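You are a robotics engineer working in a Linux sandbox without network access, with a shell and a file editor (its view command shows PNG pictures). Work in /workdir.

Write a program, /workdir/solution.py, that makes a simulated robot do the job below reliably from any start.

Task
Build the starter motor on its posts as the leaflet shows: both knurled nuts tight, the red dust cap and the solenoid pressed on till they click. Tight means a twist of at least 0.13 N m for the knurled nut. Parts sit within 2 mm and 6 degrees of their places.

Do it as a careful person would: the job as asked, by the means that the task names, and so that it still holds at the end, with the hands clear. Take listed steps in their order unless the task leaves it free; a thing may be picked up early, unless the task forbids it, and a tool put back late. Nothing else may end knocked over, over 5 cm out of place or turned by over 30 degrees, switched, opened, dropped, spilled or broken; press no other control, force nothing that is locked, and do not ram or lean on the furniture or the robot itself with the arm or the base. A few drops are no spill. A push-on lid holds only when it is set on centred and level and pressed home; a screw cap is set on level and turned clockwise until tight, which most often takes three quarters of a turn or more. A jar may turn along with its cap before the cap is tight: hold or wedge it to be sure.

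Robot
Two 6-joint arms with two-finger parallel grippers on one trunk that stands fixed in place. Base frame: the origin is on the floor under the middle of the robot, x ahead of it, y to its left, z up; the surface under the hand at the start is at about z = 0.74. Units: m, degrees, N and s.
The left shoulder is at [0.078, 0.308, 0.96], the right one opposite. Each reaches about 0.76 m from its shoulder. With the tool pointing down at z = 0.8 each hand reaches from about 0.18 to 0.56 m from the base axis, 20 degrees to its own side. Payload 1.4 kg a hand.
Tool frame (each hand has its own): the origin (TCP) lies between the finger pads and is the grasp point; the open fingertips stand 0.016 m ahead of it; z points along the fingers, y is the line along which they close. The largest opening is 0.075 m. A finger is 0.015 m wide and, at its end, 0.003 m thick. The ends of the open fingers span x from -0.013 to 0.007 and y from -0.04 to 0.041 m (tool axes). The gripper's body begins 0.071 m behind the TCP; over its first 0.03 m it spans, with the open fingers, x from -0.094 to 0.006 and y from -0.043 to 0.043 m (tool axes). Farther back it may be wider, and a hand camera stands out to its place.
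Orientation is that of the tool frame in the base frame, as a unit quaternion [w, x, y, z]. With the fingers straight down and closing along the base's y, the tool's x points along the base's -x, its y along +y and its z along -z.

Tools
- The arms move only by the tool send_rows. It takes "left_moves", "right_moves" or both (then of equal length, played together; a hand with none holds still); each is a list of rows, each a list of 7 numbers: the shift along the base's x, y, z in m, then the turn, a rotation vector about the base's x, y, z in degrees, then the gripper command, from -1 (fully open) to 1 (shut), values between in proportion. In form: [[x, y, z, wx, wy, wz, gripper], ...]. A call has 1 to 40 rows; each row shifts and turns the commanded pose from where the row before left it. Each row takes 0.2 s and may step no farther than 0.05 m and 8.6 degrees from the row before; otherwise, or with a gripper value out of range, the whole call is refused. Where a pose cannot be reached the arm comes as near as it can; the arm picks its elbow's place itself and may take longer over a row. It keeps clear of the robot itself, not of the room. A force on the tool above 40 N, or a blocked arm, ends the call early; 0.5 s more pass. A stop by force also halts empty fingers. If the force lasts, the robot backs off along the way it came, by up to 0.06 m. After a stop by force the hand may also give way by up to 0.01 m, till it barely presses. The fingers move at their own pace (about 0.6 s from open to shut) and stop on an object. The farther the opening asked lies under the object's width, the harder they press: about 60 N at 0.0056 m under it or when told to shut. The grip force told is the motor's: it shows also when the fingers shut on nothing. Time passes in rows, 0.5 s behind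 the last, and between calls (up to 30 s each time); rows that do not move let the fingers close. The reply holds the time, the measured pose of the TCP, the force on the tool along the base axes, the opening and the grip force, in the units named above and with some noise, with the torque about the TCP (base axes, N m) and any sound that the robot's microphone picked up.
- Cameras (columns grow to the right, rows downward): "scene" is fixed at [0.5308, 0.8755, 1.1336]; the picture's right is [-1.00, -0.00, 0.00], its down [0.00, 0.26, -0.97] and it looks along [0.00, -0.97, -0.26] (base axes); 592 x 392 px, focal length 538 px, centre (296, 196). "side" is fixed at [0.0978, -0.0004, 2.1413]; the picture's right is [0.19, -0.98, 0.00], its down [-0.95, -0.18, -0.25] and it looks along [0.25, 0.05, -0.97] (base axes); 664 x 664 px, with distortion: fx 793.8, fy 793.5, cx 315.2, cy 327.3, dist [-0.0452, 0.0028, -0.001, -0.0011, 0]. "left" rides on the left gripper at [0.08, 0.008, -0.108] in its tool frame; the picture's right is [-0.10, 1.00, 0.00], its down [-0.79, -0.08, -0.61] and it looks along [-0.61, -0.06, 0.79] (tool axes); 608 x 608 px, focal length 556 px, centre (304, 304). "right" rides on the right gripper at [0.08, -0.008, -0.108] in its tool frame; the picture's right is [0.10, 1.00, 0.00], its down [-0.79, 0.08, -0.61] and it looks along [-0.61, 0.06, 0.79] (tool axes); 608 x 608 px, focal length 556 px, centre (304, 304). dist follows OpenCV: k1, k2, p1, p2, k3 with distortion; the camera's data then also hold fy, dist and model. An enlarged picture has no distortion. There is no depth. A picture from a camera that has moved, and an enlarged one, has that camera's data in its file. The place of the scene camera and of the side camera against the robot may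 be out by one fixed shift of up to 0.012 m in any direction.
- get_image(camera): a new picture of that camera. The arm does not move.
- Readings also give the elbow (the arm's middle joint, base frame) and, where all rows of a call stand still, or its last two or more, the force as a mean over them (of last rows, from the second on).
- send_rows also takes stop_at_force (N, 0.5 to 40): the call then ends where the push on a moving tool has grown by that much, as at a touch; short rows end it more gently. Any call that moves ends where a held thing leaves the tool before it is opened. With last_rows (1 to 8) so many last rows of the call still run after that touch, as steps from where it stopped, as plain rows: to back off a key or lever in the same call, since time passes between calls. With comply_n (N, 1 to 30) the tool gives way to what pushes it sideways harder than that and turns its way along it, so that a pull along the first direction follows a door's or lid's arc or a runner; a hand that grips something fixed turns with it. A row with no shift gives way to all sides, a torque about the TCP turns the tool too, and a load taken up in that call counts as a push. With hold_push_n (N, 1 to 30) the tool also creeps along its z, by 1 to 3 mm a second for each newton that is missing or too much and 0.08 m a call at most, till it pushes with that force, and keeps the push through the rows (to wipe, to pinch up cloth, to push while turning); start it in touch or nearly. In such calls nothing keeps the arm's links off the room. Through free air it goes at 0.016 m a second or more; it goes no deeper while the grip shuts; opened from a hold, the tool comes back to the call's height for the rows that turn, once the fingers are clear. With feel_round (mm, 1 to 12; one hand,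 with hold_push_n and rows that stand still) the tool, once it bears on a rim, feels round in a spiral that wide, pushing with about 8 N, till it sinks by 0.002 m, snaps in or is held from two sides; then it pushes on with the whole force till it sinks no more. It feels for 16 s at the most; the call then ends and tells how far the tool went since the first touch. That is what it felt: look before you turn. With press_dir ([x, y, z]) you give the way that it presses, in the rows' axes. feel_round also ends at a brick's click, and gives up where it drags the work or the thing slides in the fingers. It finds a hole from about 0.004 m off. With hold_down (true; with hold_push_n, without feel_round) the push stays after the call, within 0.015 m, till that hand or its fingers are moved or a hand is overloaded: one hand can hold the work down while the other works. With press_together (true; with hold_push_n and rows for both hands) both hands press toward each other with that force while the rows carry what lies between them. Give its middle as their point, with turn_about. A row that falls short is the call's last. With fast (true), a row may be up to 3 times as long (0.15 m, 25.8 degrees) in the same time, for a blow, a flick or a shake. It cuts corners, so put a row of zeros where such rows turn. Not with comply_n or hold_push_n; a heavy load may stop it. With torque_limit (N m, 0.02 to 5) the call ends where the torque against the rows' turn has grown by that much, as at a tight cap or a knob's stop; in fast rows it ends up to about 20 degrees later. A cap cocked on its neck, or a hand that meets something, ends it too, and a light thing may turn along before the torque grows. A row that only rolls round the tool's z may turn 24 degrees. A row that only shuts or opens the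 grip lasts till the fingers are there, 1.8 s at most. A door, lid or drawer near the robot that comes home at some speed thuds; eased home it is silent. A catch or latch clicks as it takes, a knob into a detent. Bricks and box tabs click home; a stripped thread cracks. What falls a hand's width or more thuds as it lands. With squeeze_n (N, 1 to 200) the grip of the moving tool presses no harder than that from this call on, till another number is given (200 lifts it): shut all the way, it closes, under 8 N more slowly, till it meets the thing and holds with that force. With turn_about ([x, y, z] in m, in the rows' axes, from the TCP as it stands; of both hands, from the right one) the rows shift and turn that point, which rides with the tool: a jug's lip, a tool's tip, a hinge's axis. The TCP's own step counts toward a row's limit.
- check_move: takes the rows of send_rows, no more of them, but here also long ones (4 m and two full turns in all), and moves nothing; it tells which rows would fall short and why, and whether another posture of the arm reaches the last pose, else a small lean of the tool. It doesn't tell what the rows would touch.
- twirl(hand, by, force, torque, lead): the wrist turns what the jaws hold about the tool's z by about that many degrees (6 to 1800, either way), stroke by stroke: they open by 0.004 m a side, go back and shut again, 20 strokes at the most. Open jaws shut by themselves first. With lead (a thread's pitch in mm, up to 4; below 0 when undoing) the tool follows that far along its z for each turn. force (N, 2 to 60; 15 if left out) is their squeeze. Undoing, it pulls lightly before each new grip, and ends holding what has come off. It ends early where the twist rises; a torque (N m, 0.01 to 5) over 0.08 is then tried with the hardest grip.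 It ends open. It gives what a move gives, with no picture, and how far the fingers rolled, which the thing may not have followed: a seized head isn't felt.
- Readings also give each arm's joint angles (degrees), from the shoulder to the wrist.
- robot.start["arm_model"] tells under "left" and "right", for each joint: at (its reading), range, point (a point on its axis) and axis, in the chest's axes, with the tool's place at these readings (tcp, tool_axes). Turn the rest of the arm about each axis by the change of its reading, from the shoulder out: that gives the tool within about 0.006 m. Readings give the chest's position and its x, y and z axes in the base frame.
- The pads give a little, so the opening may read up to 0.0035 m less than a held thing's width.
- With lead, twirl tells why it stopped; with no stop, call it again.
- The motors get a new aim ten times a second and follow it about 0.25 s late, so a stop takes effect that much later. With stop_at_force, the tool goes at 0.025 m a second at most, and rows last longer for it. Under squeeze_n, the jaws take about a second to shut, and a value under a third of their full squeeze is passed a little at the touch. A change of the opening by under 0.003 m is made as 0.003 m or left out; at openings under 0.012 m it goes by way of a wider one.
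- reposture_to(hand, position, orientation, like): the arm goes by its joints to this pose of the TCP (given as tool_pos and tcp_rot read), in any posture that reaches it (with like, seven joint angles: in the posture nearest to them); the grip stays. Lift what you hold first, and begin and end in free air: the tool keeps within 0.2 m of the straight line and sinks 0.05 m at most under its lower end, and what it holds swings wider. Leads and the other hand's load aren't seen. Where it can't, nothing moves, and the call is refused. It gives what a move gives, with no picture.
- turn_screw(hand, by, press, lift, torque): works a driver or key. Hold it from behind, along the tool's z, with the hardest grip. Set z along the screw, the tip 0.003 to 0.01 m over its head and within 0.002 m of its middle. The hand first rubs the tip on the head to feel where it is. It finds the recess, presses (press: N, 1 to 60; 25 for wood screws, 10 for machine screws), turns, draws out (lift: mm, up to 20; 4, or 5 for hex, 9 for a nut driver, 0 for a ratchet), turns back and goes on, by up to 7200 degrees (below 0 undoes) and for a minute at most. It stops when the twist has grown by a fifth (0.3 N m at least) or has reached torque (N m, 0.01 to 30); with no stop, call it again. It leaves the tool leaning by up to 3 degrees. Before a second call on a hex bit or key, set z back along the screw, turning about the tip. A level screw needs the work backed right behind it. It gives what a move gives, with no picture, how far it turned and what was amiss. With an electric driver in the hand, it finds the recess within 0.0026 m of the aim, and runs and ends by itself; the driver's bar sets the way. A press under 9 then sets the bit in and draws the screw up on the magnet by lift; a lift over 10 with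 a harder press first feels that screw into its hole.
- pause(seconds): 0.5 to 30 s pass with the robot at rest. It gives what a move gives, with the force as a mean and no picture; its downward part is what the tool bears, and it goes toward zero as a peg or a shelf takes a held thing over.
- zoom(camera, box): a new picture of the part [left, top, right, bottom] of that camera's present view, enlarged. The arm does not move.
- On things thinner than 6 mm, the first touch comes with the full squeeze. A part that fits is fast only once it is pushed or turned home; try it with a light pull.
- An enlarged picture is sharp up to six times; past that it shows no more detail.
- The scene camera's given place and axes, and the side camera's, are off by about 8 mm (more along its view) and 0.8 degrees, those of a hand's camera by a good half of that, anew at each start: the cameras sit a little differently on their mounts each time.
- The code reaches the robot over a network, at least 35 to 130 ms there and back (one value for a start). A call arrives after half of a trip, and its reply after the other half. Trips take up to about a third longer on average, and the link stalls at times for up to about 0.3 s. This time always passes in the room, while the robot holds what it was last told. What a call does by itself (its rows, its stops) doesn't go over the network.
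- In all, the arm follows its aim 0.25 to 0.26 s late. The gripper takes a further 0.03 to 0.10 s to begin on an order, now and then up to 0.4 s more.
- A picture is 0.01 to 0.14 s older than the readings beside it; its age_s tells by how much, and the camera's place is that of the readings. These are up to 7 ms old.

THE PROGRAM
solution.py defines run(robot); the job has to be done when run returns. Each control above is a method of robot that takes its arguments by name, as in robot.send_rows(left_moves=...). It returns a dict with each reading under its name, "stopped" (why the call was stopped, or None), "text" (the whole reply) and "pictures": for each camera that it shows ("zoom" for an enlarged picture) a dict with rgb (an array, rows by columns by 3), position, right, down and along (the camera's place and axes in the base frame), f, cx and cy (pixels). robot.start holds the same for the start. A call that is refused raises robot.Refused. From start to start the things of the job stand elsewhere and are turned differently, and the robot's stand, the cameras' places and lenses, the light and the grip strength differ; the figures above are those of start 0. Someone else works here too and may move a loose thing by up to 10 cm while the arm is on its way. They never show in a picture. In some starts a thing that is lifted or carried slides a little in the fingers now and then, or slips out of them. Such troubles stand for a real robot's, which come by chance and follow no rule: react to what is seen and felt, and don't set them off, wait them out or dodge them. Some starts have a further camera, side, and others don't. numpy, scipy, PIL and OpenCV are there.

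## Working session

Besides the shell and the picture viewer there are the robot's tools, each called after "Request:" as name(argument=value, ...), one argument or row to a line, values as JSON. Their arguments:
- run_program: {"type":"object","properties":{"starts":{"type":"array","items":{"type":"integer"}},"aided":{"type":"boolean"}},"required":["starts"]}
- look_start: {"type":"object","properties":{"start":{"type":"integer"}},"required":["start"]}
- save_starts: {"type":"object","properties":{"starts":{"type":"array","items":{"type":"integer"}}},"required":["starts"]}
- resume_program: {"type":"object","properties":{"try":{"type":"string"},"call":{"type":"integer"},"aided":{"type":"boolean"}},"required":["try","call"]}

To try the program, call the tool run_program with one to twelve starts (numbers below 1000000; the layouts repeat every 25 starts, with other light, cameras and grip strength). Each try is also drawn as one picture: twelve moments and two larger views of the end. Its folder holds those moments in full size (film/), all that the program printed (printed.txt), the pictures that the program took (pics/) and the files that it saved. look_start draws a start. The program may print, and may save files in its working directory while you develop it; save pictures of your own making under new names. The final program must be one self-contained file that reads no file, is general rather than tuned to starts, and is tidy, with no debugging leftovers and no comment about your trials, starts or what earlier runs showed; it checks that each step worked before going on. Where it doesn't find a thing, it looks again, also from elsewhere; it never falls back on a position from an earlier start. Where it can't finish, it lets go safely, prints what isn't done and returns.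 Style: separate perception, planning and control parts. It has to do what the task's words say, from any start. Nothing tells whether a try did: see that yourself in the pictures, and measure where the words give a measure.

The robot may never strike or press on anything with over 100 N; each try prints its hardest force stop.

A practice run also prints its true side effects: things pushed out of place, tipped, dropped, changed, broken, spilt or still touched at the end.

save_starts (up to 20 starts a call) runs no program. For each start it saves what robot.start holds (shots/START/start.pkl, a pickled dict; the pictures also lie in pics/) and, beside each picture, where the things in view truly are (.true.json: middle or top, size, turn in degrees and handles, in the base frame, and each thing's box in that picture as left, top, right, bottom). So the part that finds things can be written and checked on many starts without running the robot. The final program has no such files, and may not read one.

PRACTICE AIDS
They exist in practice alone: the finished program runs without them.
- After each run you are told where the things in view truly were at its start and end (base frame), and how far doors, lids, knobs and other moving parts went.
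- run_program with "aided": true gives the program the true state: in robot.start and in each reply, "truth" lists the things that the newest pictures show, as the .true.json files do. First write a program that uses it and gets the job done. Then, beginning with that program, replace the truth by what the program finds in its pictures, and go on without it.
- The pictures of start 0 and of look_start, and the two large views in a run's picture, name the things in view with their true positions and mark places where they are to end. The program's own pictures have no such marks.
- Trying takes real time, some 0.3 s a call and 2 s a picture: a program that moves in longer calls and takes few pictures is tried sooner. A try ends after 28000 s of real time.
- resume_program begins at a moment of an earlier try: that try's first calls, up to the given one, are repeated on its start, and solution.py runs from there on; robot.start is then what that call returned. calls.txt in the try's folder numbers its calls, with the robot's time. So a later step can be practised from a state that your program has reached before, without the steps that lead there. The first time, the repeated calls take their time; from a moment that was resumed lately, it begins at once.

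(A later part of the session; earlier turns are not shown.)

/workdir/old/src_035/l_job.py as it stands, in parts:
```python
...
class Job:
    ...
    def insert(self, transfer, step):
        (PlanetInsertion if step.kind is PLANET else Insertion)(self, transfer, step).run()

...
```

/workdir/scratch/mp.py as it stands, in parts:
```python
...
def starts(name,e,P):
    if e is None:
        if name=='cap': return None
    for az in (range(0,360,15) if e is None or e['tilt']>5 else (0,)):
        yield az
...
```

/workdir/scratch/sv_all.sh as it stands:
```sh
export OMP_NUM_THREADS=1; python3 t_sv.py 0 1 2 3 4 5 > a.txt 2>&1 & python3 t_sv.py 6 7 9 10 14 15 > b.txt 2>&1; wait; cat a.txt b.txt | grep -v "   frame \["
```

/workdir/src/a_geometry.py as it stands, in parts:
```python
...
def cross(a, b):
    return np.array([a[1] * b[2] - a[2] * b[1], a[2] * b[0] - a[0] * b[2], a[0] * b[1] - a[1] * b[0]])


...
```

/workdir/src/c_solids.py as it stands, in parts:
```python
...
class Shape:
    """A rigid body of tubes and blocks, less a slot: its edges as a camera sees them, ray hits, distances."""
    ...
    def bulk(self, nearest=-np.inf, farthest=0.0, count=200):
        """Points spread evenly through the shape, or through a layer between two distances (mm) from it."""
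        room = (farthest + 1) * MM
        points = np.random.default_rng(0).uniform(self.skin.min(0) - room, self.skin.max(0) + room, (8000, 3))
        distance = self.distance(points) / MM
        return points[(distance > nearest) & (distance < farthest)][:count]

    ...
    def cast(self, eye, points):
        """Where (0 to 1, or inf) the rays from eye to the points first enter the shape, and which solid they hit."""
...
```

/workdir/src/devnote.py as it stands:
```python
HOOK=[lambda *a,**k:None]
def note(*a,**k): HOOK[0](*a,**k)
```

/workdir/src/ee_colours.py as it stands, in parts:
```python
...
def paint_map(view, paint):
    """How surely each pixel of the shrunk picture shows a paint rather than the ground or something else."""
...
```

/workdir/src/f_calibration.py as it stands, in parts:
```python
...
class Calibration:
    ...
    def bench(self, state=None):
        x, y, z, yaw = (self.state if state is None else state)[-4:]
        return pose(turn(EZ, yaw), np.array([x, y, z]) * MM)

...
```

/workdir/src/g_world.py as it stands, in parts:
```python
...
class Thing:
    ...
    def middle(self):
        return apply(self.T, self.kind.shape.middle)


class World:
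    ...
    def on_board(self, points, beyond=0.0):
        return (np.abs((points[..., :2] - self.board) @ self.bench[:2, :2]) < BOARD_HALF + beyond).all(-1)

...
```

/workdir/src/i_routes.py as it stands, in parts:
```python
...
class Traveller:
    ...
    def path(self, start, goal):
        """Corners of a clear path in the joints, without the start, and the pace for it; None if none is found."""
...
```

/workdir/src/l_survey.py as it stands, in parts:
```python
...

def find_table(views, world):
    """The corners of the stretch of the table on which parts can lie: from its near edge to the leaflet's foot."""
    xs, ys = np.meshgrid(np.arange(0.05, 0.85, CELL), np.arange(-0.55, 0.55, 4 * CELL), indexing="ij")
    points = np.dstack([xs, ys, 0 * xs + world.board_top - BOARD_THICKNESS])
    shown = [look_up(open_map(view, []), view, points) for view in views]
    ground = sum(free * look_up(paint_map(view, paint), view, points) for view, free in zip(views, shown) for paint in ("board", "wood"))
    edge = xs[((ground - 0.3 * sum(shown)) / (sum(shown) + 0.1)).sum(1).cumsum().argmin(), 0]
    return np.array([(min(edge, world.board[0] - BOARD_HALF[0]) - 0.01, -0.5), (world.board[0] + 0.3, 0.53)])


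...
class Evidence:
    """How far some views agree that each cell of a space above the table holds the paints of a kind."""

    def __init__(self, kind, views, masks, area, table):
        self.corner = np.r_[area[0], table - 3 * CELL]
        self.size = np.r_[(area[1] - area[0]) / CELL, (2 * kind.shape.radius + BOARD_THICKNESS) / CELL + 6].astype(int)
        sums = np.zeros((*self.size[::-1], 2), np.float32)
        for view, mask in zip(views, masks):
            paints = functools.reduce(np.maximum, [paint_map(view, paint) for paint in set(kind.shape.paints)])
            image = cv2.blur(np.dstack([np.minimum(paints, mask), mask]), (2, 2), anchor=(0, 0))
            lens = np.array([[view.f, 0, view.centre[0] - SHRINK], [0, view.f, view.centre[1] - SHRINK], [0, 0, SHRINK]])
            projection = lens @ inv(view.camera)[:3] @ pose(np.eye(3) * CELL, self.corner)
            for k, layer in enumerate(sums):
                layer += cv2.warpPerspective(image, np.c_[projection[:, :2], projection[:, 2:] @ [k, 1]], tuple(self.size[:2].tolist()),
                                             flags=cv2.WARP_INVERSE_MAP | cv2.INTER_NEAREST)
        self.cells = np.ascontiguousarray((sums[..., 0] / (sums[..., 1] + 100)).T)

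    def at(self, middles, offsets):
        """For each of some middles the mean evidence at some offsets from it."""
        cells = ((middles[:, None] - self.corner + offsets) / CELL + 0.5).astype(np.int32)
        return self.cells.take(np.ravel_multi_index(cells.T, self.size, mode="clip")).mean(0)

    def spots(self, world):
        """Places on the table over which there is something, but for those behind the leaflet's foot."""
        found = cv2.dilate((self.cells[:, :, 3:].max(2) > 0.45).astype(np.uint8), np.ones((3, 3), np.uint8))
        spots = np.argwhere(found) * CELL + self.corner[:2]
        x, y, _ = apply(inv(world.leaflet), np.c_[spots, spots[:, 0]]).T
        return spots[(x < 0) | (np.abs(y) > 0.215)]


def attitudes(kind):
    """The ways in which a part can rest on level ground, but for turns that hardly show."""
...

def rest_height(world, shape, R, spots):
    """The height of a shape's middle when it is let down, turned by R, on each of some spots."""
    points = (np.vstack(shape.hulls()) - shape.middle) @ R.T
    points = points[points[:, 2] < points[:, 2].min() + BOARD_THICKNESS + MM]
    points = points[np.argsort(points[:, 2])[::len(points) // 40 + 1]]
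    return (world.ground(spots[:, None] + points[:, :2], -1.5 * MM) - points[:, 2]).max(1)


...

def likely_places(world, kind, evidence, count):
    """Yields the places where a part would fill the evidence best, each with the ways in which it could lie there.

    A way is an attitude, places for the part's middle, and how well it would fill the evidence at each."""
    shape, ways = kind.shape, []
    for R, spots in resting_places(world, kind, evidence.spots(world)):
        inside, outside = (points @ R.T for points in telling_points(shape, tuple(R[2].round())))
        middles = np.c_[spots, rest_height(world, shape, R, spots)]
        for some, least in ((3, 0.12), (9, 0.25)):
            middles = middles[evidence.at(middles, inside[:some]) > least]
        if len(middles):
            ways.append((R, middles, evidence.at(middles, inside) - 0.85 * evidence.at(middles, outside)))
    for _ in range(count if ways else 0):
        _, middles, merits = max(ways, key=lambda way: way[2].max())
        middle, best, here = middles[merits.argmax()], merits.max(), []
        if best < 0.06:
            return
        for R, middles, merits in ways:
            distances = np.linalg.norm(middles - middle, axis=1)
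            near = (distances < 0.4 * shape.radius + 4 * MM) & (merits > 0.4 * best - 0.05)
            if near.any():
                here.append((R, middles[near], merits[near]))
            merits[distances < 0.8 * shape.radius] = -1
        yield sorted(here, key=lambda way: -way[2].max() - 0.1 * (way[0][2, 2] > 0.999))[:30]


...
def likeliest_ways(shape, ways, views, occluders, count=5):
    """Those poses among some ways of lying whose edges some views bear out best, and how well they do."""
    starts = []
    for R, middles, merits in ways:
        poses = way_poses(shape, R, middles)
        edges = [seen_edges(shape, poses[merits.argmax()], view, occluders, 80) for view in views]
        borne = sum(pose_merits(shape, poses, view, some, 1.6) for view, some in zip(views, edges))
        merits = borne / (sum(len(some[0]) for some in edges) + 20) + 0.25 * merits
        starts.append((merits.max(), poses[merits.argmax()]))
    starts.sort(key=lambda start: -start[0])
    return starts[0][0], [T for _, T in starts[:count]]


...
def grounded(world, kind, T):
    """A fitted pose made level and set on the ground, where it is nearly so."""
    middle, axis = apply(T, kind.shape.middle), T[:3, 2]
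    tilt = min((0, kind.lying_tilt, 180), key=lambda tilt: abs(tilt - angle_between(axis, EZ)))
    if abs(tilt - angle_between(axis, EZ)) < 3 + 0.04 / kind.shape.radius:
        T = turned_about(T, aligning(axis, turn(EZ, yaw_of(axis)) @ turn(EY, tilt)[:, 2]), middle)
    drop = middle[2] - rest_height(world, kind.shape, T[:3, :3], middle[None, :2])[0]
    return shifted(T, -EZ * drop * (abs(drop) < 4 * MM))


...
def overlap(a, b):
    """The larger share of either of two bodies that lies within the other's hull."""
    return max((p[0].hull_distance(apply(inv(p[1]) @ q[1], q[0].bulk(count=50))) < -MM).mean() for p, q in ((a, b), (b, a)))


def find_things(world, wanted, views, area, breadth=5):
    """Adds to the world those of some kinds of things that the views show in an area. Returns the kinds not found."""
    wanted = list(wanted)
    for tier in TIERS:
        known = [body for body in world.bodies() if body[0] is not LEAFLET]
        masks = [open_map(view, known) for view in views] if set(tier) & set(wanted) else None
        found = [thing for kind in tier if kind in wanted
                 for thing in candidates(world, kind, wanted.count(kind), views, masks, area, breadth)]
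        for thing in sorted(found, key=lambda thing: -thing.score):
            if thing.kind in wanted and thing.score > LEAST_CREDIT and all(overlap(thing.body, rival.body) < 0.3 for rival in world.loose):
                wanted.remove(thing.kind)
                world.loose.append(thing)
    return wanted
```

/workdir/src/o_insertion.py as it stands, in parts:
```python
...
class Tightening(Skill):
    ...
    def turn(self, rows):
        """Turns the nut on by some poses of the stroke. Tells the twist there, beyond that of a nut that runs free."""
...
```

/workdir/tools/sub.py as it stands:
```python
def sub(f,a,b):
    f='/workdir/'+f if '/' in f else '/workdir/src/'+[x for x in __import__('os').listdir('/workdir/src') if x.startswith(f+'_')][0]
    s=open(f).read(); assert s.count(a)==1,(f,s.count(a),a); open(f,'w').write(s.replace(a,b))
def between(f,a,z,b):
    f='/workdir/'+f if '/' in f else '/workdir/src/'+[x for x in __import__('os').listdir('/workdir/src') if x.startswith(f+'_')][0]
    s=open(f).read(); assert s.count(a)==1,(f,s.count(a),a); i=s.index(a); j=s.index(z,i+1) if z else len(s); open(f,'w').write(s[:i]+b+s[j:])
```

View /workdir/scratch/crop.jpg

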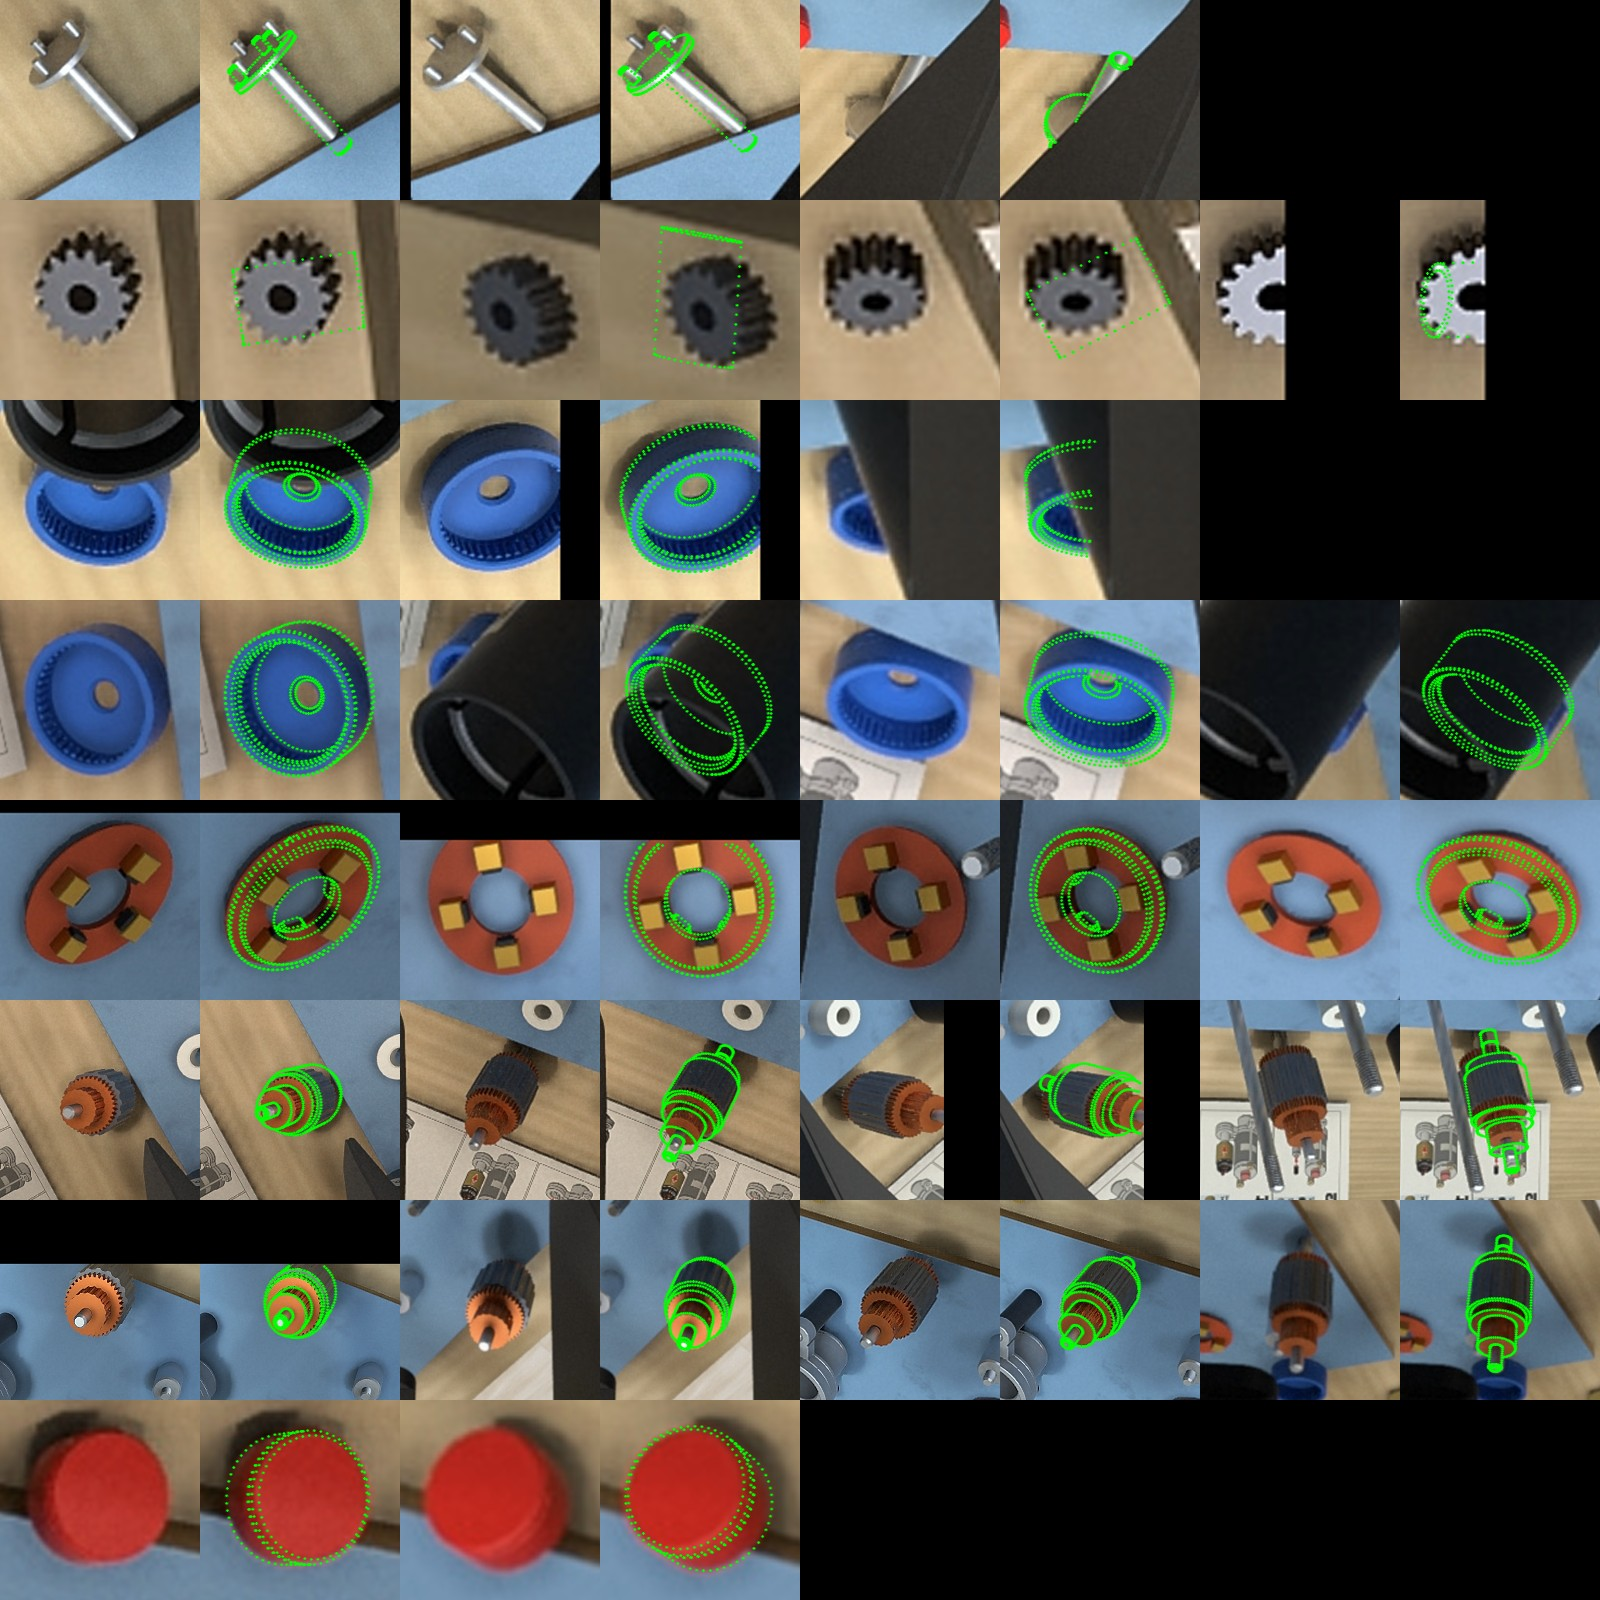

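```bash
cd /workdir; python3 - <<'E'
import sys; sys.path.insert(0,'tools')
from sub import *
between('l','TIERS = ','def find_table','''TIERS = ([FRAME], [ARMATURE, CAP], [SOLENOID, RING, BRUSH_PLATE], [BRACKET, COVER, PINION], [CARRIER, PLUNGER, FORK],
         [NUT, PLANET, SPRING])
KEY_PAINTS = {kind: kind.shape.paints[0] for kind in KINDS} | {ARMATURE: "copper", PINION: "brass"}


''')
sub('l','''holds the paints of a kind."""

    def __init__(self, kind, views''','''holds the key paint of a kind."""

    def __init__(self, kind, views''')
sub('l','''            paints = functools.reduce(np.maximum, [paint_map(view, paint) for paint in set(kind.shape.paints)])
            image = cv2.blur(np.dstack([np.minimum(paints, mask), mask]), (2, 2), anchor=(0, 0))''','''            image = cv2.blur(np.dstack([np.minimum(paint_map(view, KEY_PAINTS[kind]), mask), mask]), (2, 2), anchor=(0, 0))''')
between('l','def rest_height','def likely_places','''def rest_heights(world, shape, R, spots):
    """The height of a shape's middle when it is let down, turned by R, on the table, and on the board at some spots."""
    points = (shape.skin - shape.middle) @ R.T
    points = points[np.argsort(points[:, 2])]
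    points = points[points[:, 2] < points[0, 2] + BOARD_THICKNESS + 3 * MM]
    points = points[np.unique(np.floor(points[:, :2] / (4 * MM)) @ [1, 999], return_index=True)[1]]
    level = world.board_top - points[:, 2].min()
    heights = np.where(world.on_board(spots), level, 0.0)
    edge = world.on_board(spots, shape.radius) & ~world.on_board(spots, -shape.radius)
    heights[edge] = (world.on_board(spots[edge, None] + points[:, :2], -MM) * (world.board_top - points[:, 2])).max(1)
    return level - BOARD_THICKNESS, heights


def resting_places(world, kind, spots):
    """Attitudes of a part, each with the places of its middle at which it could rest so: level, or off the board's edge."""
    local = (spots - world.board) @ world.bench[:2, :2]
    for R in attitudes(kind):
        table, board = rest_heights(world, kind.shape, R, spots)
        yield R, np.c_[spots, np.maximum(table, board)][world.on_board(spots, 5 * MM) | (board < table + 4 * MM)]
        for axis, side in itertools.product((0, 1), (-1, 1)):
            outward, beyond = world.bench[:3, axis] * side, local[:, axis] * side - BOARD_HALF[axis]
            near = spots[(beyond > -4 * MM) & (beyond < kind.shape.radius) & (np.abs(local[:, 1 - axis]) < BOARD_HALF[1 - axis] + 10 * MM)]
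            if len(near) and (R[2, 2] > 0.9 and kind.stands or R[2, 2] < -0.9 and not kind.period or abs(R[:, 2] @ outward) > 0.3):
                for leaning in (turn(cross(EZ, outward), tilt) @ R for tilt in (13, 20, 28, 38)):
                    table, board = rest_heights(world, kind.shape, leaning, near)
                    yield leaning, np.c_[near, np.maximum(table, board)][np.abs(board - table + MM) < 3 * MM]


@functools.lru_cache(256)
def telling_points(kind, up):
    """Points, from its middle, at which a part shows its key paint when a direction of it is up, and points round those."""
    shape = Shape([solid for solid in kind.shape.solids if getattr(solid, "paint", None) == KEY_PAINTS[kind]])
    inside, outside = shape.bulk(), shape.bulk(3.0, 6.0)
    if KEY_PAINTS[kind] in ("steel", "copper", "brown"):
        inside = shape.bulk(-2.0, 0.0, 600)
        inside = inside[np.isinf(kind.shape.cast(shape.middle + up, inside + np.array(up) * 3 * MM)[0])]
        outside = outside[np.argsort(np.linalg.norm(outside[:, None] - inside, axis=2).min(1))[:100]]
    return [np.random.default_rng(0).permutation(points)[:40] - kind.shape.middle for points in (inside, outside)]


''')
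sub('l','''    for R, spots in resting_places(world, kind, evidence.spots(world)):
        inside, outside = (points @ R.T for points in telling_points(shape, tuple(R[2].round())))
        middles = np.c_[spots, rest_height(world, shape, R, spots)]
''','''    for R, middles in resting_places(world, kind, evidence.spots(world, shape.radius / 3)):
        inside, outside = (points @ R.T for points in telling_points(kind, tuple(R[2].round())))
''')
sub('l','''    def spots(self, world):
        """Places on the table over which there is something, but for those behind the leaflet's foot."""
        found = cv2.dilate((self.cells[:, :, 3:].max(2) > 0.45).astype(np.uint8), np.ones((3, 3), np.uint8))''','''    def spots(self, world, reach):
        """Places on the table within some reach of which there is something, but for those behind the leaflet's foot."""
        found = cv2.dilate((self.cells[:, :, 3:].max(2) > 0.45).astype(np.uint8), np.ones((2 * int(reach / CELL) + 1,) * 2, np.uint8))''')
sub('l','''    return starts[0][0], [T for _, T in starts[:count]]''','''    return starts[0][0], [T for _, T in starts[:count] + [start for start in starts[count:] if start[1][2, 2] > 0.999][:2]]''')
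sub('l','''    drop = middle[2] - rest_height(world, kind.shape, T[:3, :3], middle[None, :2])[0]''','''    drop = middle[2] - np.maximum(*rest_heights(world, kind.shape, T[:3, :3], middle[None, :2]))[0]''')
sub('l','''q[0].bulk(count=50))) < -MM)''','''q[0].bulk(count=50))) < 0)''')
sub('l','''rival.body) < 0.3 for''','''rival.body) < 0.25 for''')
E
cd scratch; bash sv_all.sh; python3 -m cProfile -s tottime t_sv.py 3 | head -30 | cut -c1-150
```

```text
START 0 missing [] 2+83 s
   field frame 0.65, cap 0.84 t0, solenoid 0.90 t90, end bracket 0.62, solenoid plunger 0.69, shift fork 0.66, planet carrier 0.64
START 1 missing ['solenoid'] 2+59 s
   cap 0.82 t6, solenoid plunger 0.66, planet carrier 0.58
START 2 missing [] 2+63 s
   field frame 0.75 BAD([ 2.  1. -0.] tilt 14/15 yaw 124), cap 0.88 t7, solenoid 0.73 t90, ring gear 0.66, pinion drive 0.70, end bracket 0.67, solenoid plunger 0.65, planet carrier 0.65, return spring 0.65
START 3 missing [] 1+65 s
   cap 0.79 t42, solenoid 0.76 t90, planet carrier 0.67
START 4 missing [] 1+65 s
   field frame 0.82 BAD([ 1.  1. -0.] tilt 0/0 yaw 64), cap 0.91 t180, solenoid 0.79 t90, pinion drive 0.48 BAD([-4.  1.  1.] tilt 7/0 yaw 0), planet carrier 0.67
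START 5 missing [] 2+62 s
   cap 0.81 t0, solenoid 0.84 t90, pinion drive 0.36 BAD([ 1. -1.  3.] tilt 17/0 yaw 0), solenoid plunger 0.68, return spring 0.48
START 6 missing [] 2+69 s
   cap 0.85 t6, ring gear 0.60 BAD([-0.  3.  3.] tilt 173/0 yaw 0), solenoid 0.41 t90, planet carrier 0.59, planet gear 0.67
START 7 missing ['solenoid'] 1+76 s
   field frame 0.56 BAD([ 5.  2. -0.] tilt 0/0 yaw 1), cap 0.67 t0, pinion drive 0.52 BAD([-2.  2.  1.] tilt 5/0 yaw 0)
START 9 missing ['solenoid'] 1+59 s
   cap 0.81 t0, ring gear 0.63, pinion drive 0.67, shift fork 0.70, solenoid plunger 0.66
START 10 missing [] 1+63 s
   field frame 0.67, cap 0.85 t0, solenoid 0.77 t108, solenoid plunger 0.69, planet carrier 0.69, shift fork 0.67, planet gear 0.84 BAD([-403.  478.    4.] tilt 90/0 yaw 0)
START 14 missing [] 2+68 s
   field frame 0.81 BAD([ 0.  0. -0.] tilt 0/0 yaw 56), cap 0.89 t0, solenoid 0.75 t106, planet carrier 0.68, return spring 0.66
START 15 missing [] 3+65 s
   field frame 0.68, cap 0.79 t0, solenoid 0.34 t90, solenoid plunger 0.70, shift fork 0.64, planet carrier 0.64, planet gear 0.68
START 3 missing [] 3+73 s
   frame [ 4.4 -3.1 -1.4] [-0.32 -0.02 -0.03]
   cap 0.79 t42, solenoid 0.76 t90, planet carrier 0.67
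         9470161 function calls (9440606 primitive calls) in 77.823 seconds

   Ordered by: internal time

   ncalls  tottime  percall  cumtime  percall filename:lineno(function)
   439053   15.971    0.000   15.971    0.000 {method 'reduce' of 'numpy.ufunc' objects}
    15482   14.472    0.001   25.705    0.002 g_world.py:45(on_board)
     3781    9.058    0.002   36.502    0.010 l_survey.py:73(rest_heights)
     9378    4.072    0.000    4.072    0.000 {warpPerspective}
    10260    2.453    0.000    3.743    0.000 l_survey.py:51(at)
    23102    2.309    0.000    4.730    0.000 c_solids.py:224(cast)
     4354    1.776    0.000    3.061    0.001 e_fitting.py:230(pose_merits)
     8221    1.553    0.000    6.837    0.001 c_solids.py:270(hidden)
       15    1.452    0.097    6.149    0.410 l_survey.py:38(__init__)
    20509    1.402    0.000    1.419    0.000 e_fitting.py:19(project)
    45479    1.022    0.000    1.289    0.000 _index_tricks_impl.py:344(__getitem__)
   195758    0.989    0.000    1.023    0.000 a_geometry.py:50(apply)
     3072    0.946    0.000    2.752    0.001 e_fitting.py:49(find_edges)
     6661    0.806    0.000    4.208    0.001 c_solids.py:207(outline)
     5386    0.777    0.000    1.191    0.000 c_solids.py:254(distance)
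    13376    0.776    0.000    0.776    0.000 {method 'take' of 'numpy.ndarray' objects}
   140463    0.731    0.000    0.774    0.000 _methods.py:98(_clip)
      279    0.666    0.002   10.458    0.037 e_fitting.py:148(fit_pose)
   149692    0.630    0.000    1.448    0.000 _linalg.py:2623(norm)
     9216    0.527    0.000    1.049    0.000 e_fitting.py:79(project_edges)
     3773    0.503    0.000   37.997    0.010 l_survey.py:86(resting_places)
      136    0.499    0.004   43.989    0.323 l_survey.py:113(likely_places)
```

```bash
cd /workdir; ls; wc -l src/*.py dev/*.py
```

```text
dev
old
pics
runs
scratch
shots
solution.py
src
start0
tools
   104 src/a_geometry.py
    89 src/b_kinematics.py
   282 src/c_solids.py
   160 src/d_parts.py
     2 src/devnote.py
   277 src/e_fitting.py
    92 src/ee_colours.py
   132 src/f_calibration.py
   193 src/g_world.py
   257 src/h_grasps.py
   213 src/i_routes.py
   274 src/j_arms.py
   210 src/k_sight.py
   251 src/l_survey.py
   101 src/m_mover.py
   167 src/n_handling.py
   329 src/o_insertion.py
   103 src/p_job.py
    99 dev/devjob.py
    26 dev/exp1.py
    29 dev/exp2.py
    20 dev/exp3.py
    24 dev/layouts.py
    51 dev/measure.py
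    59 dev/simple.py
  3544 total
```

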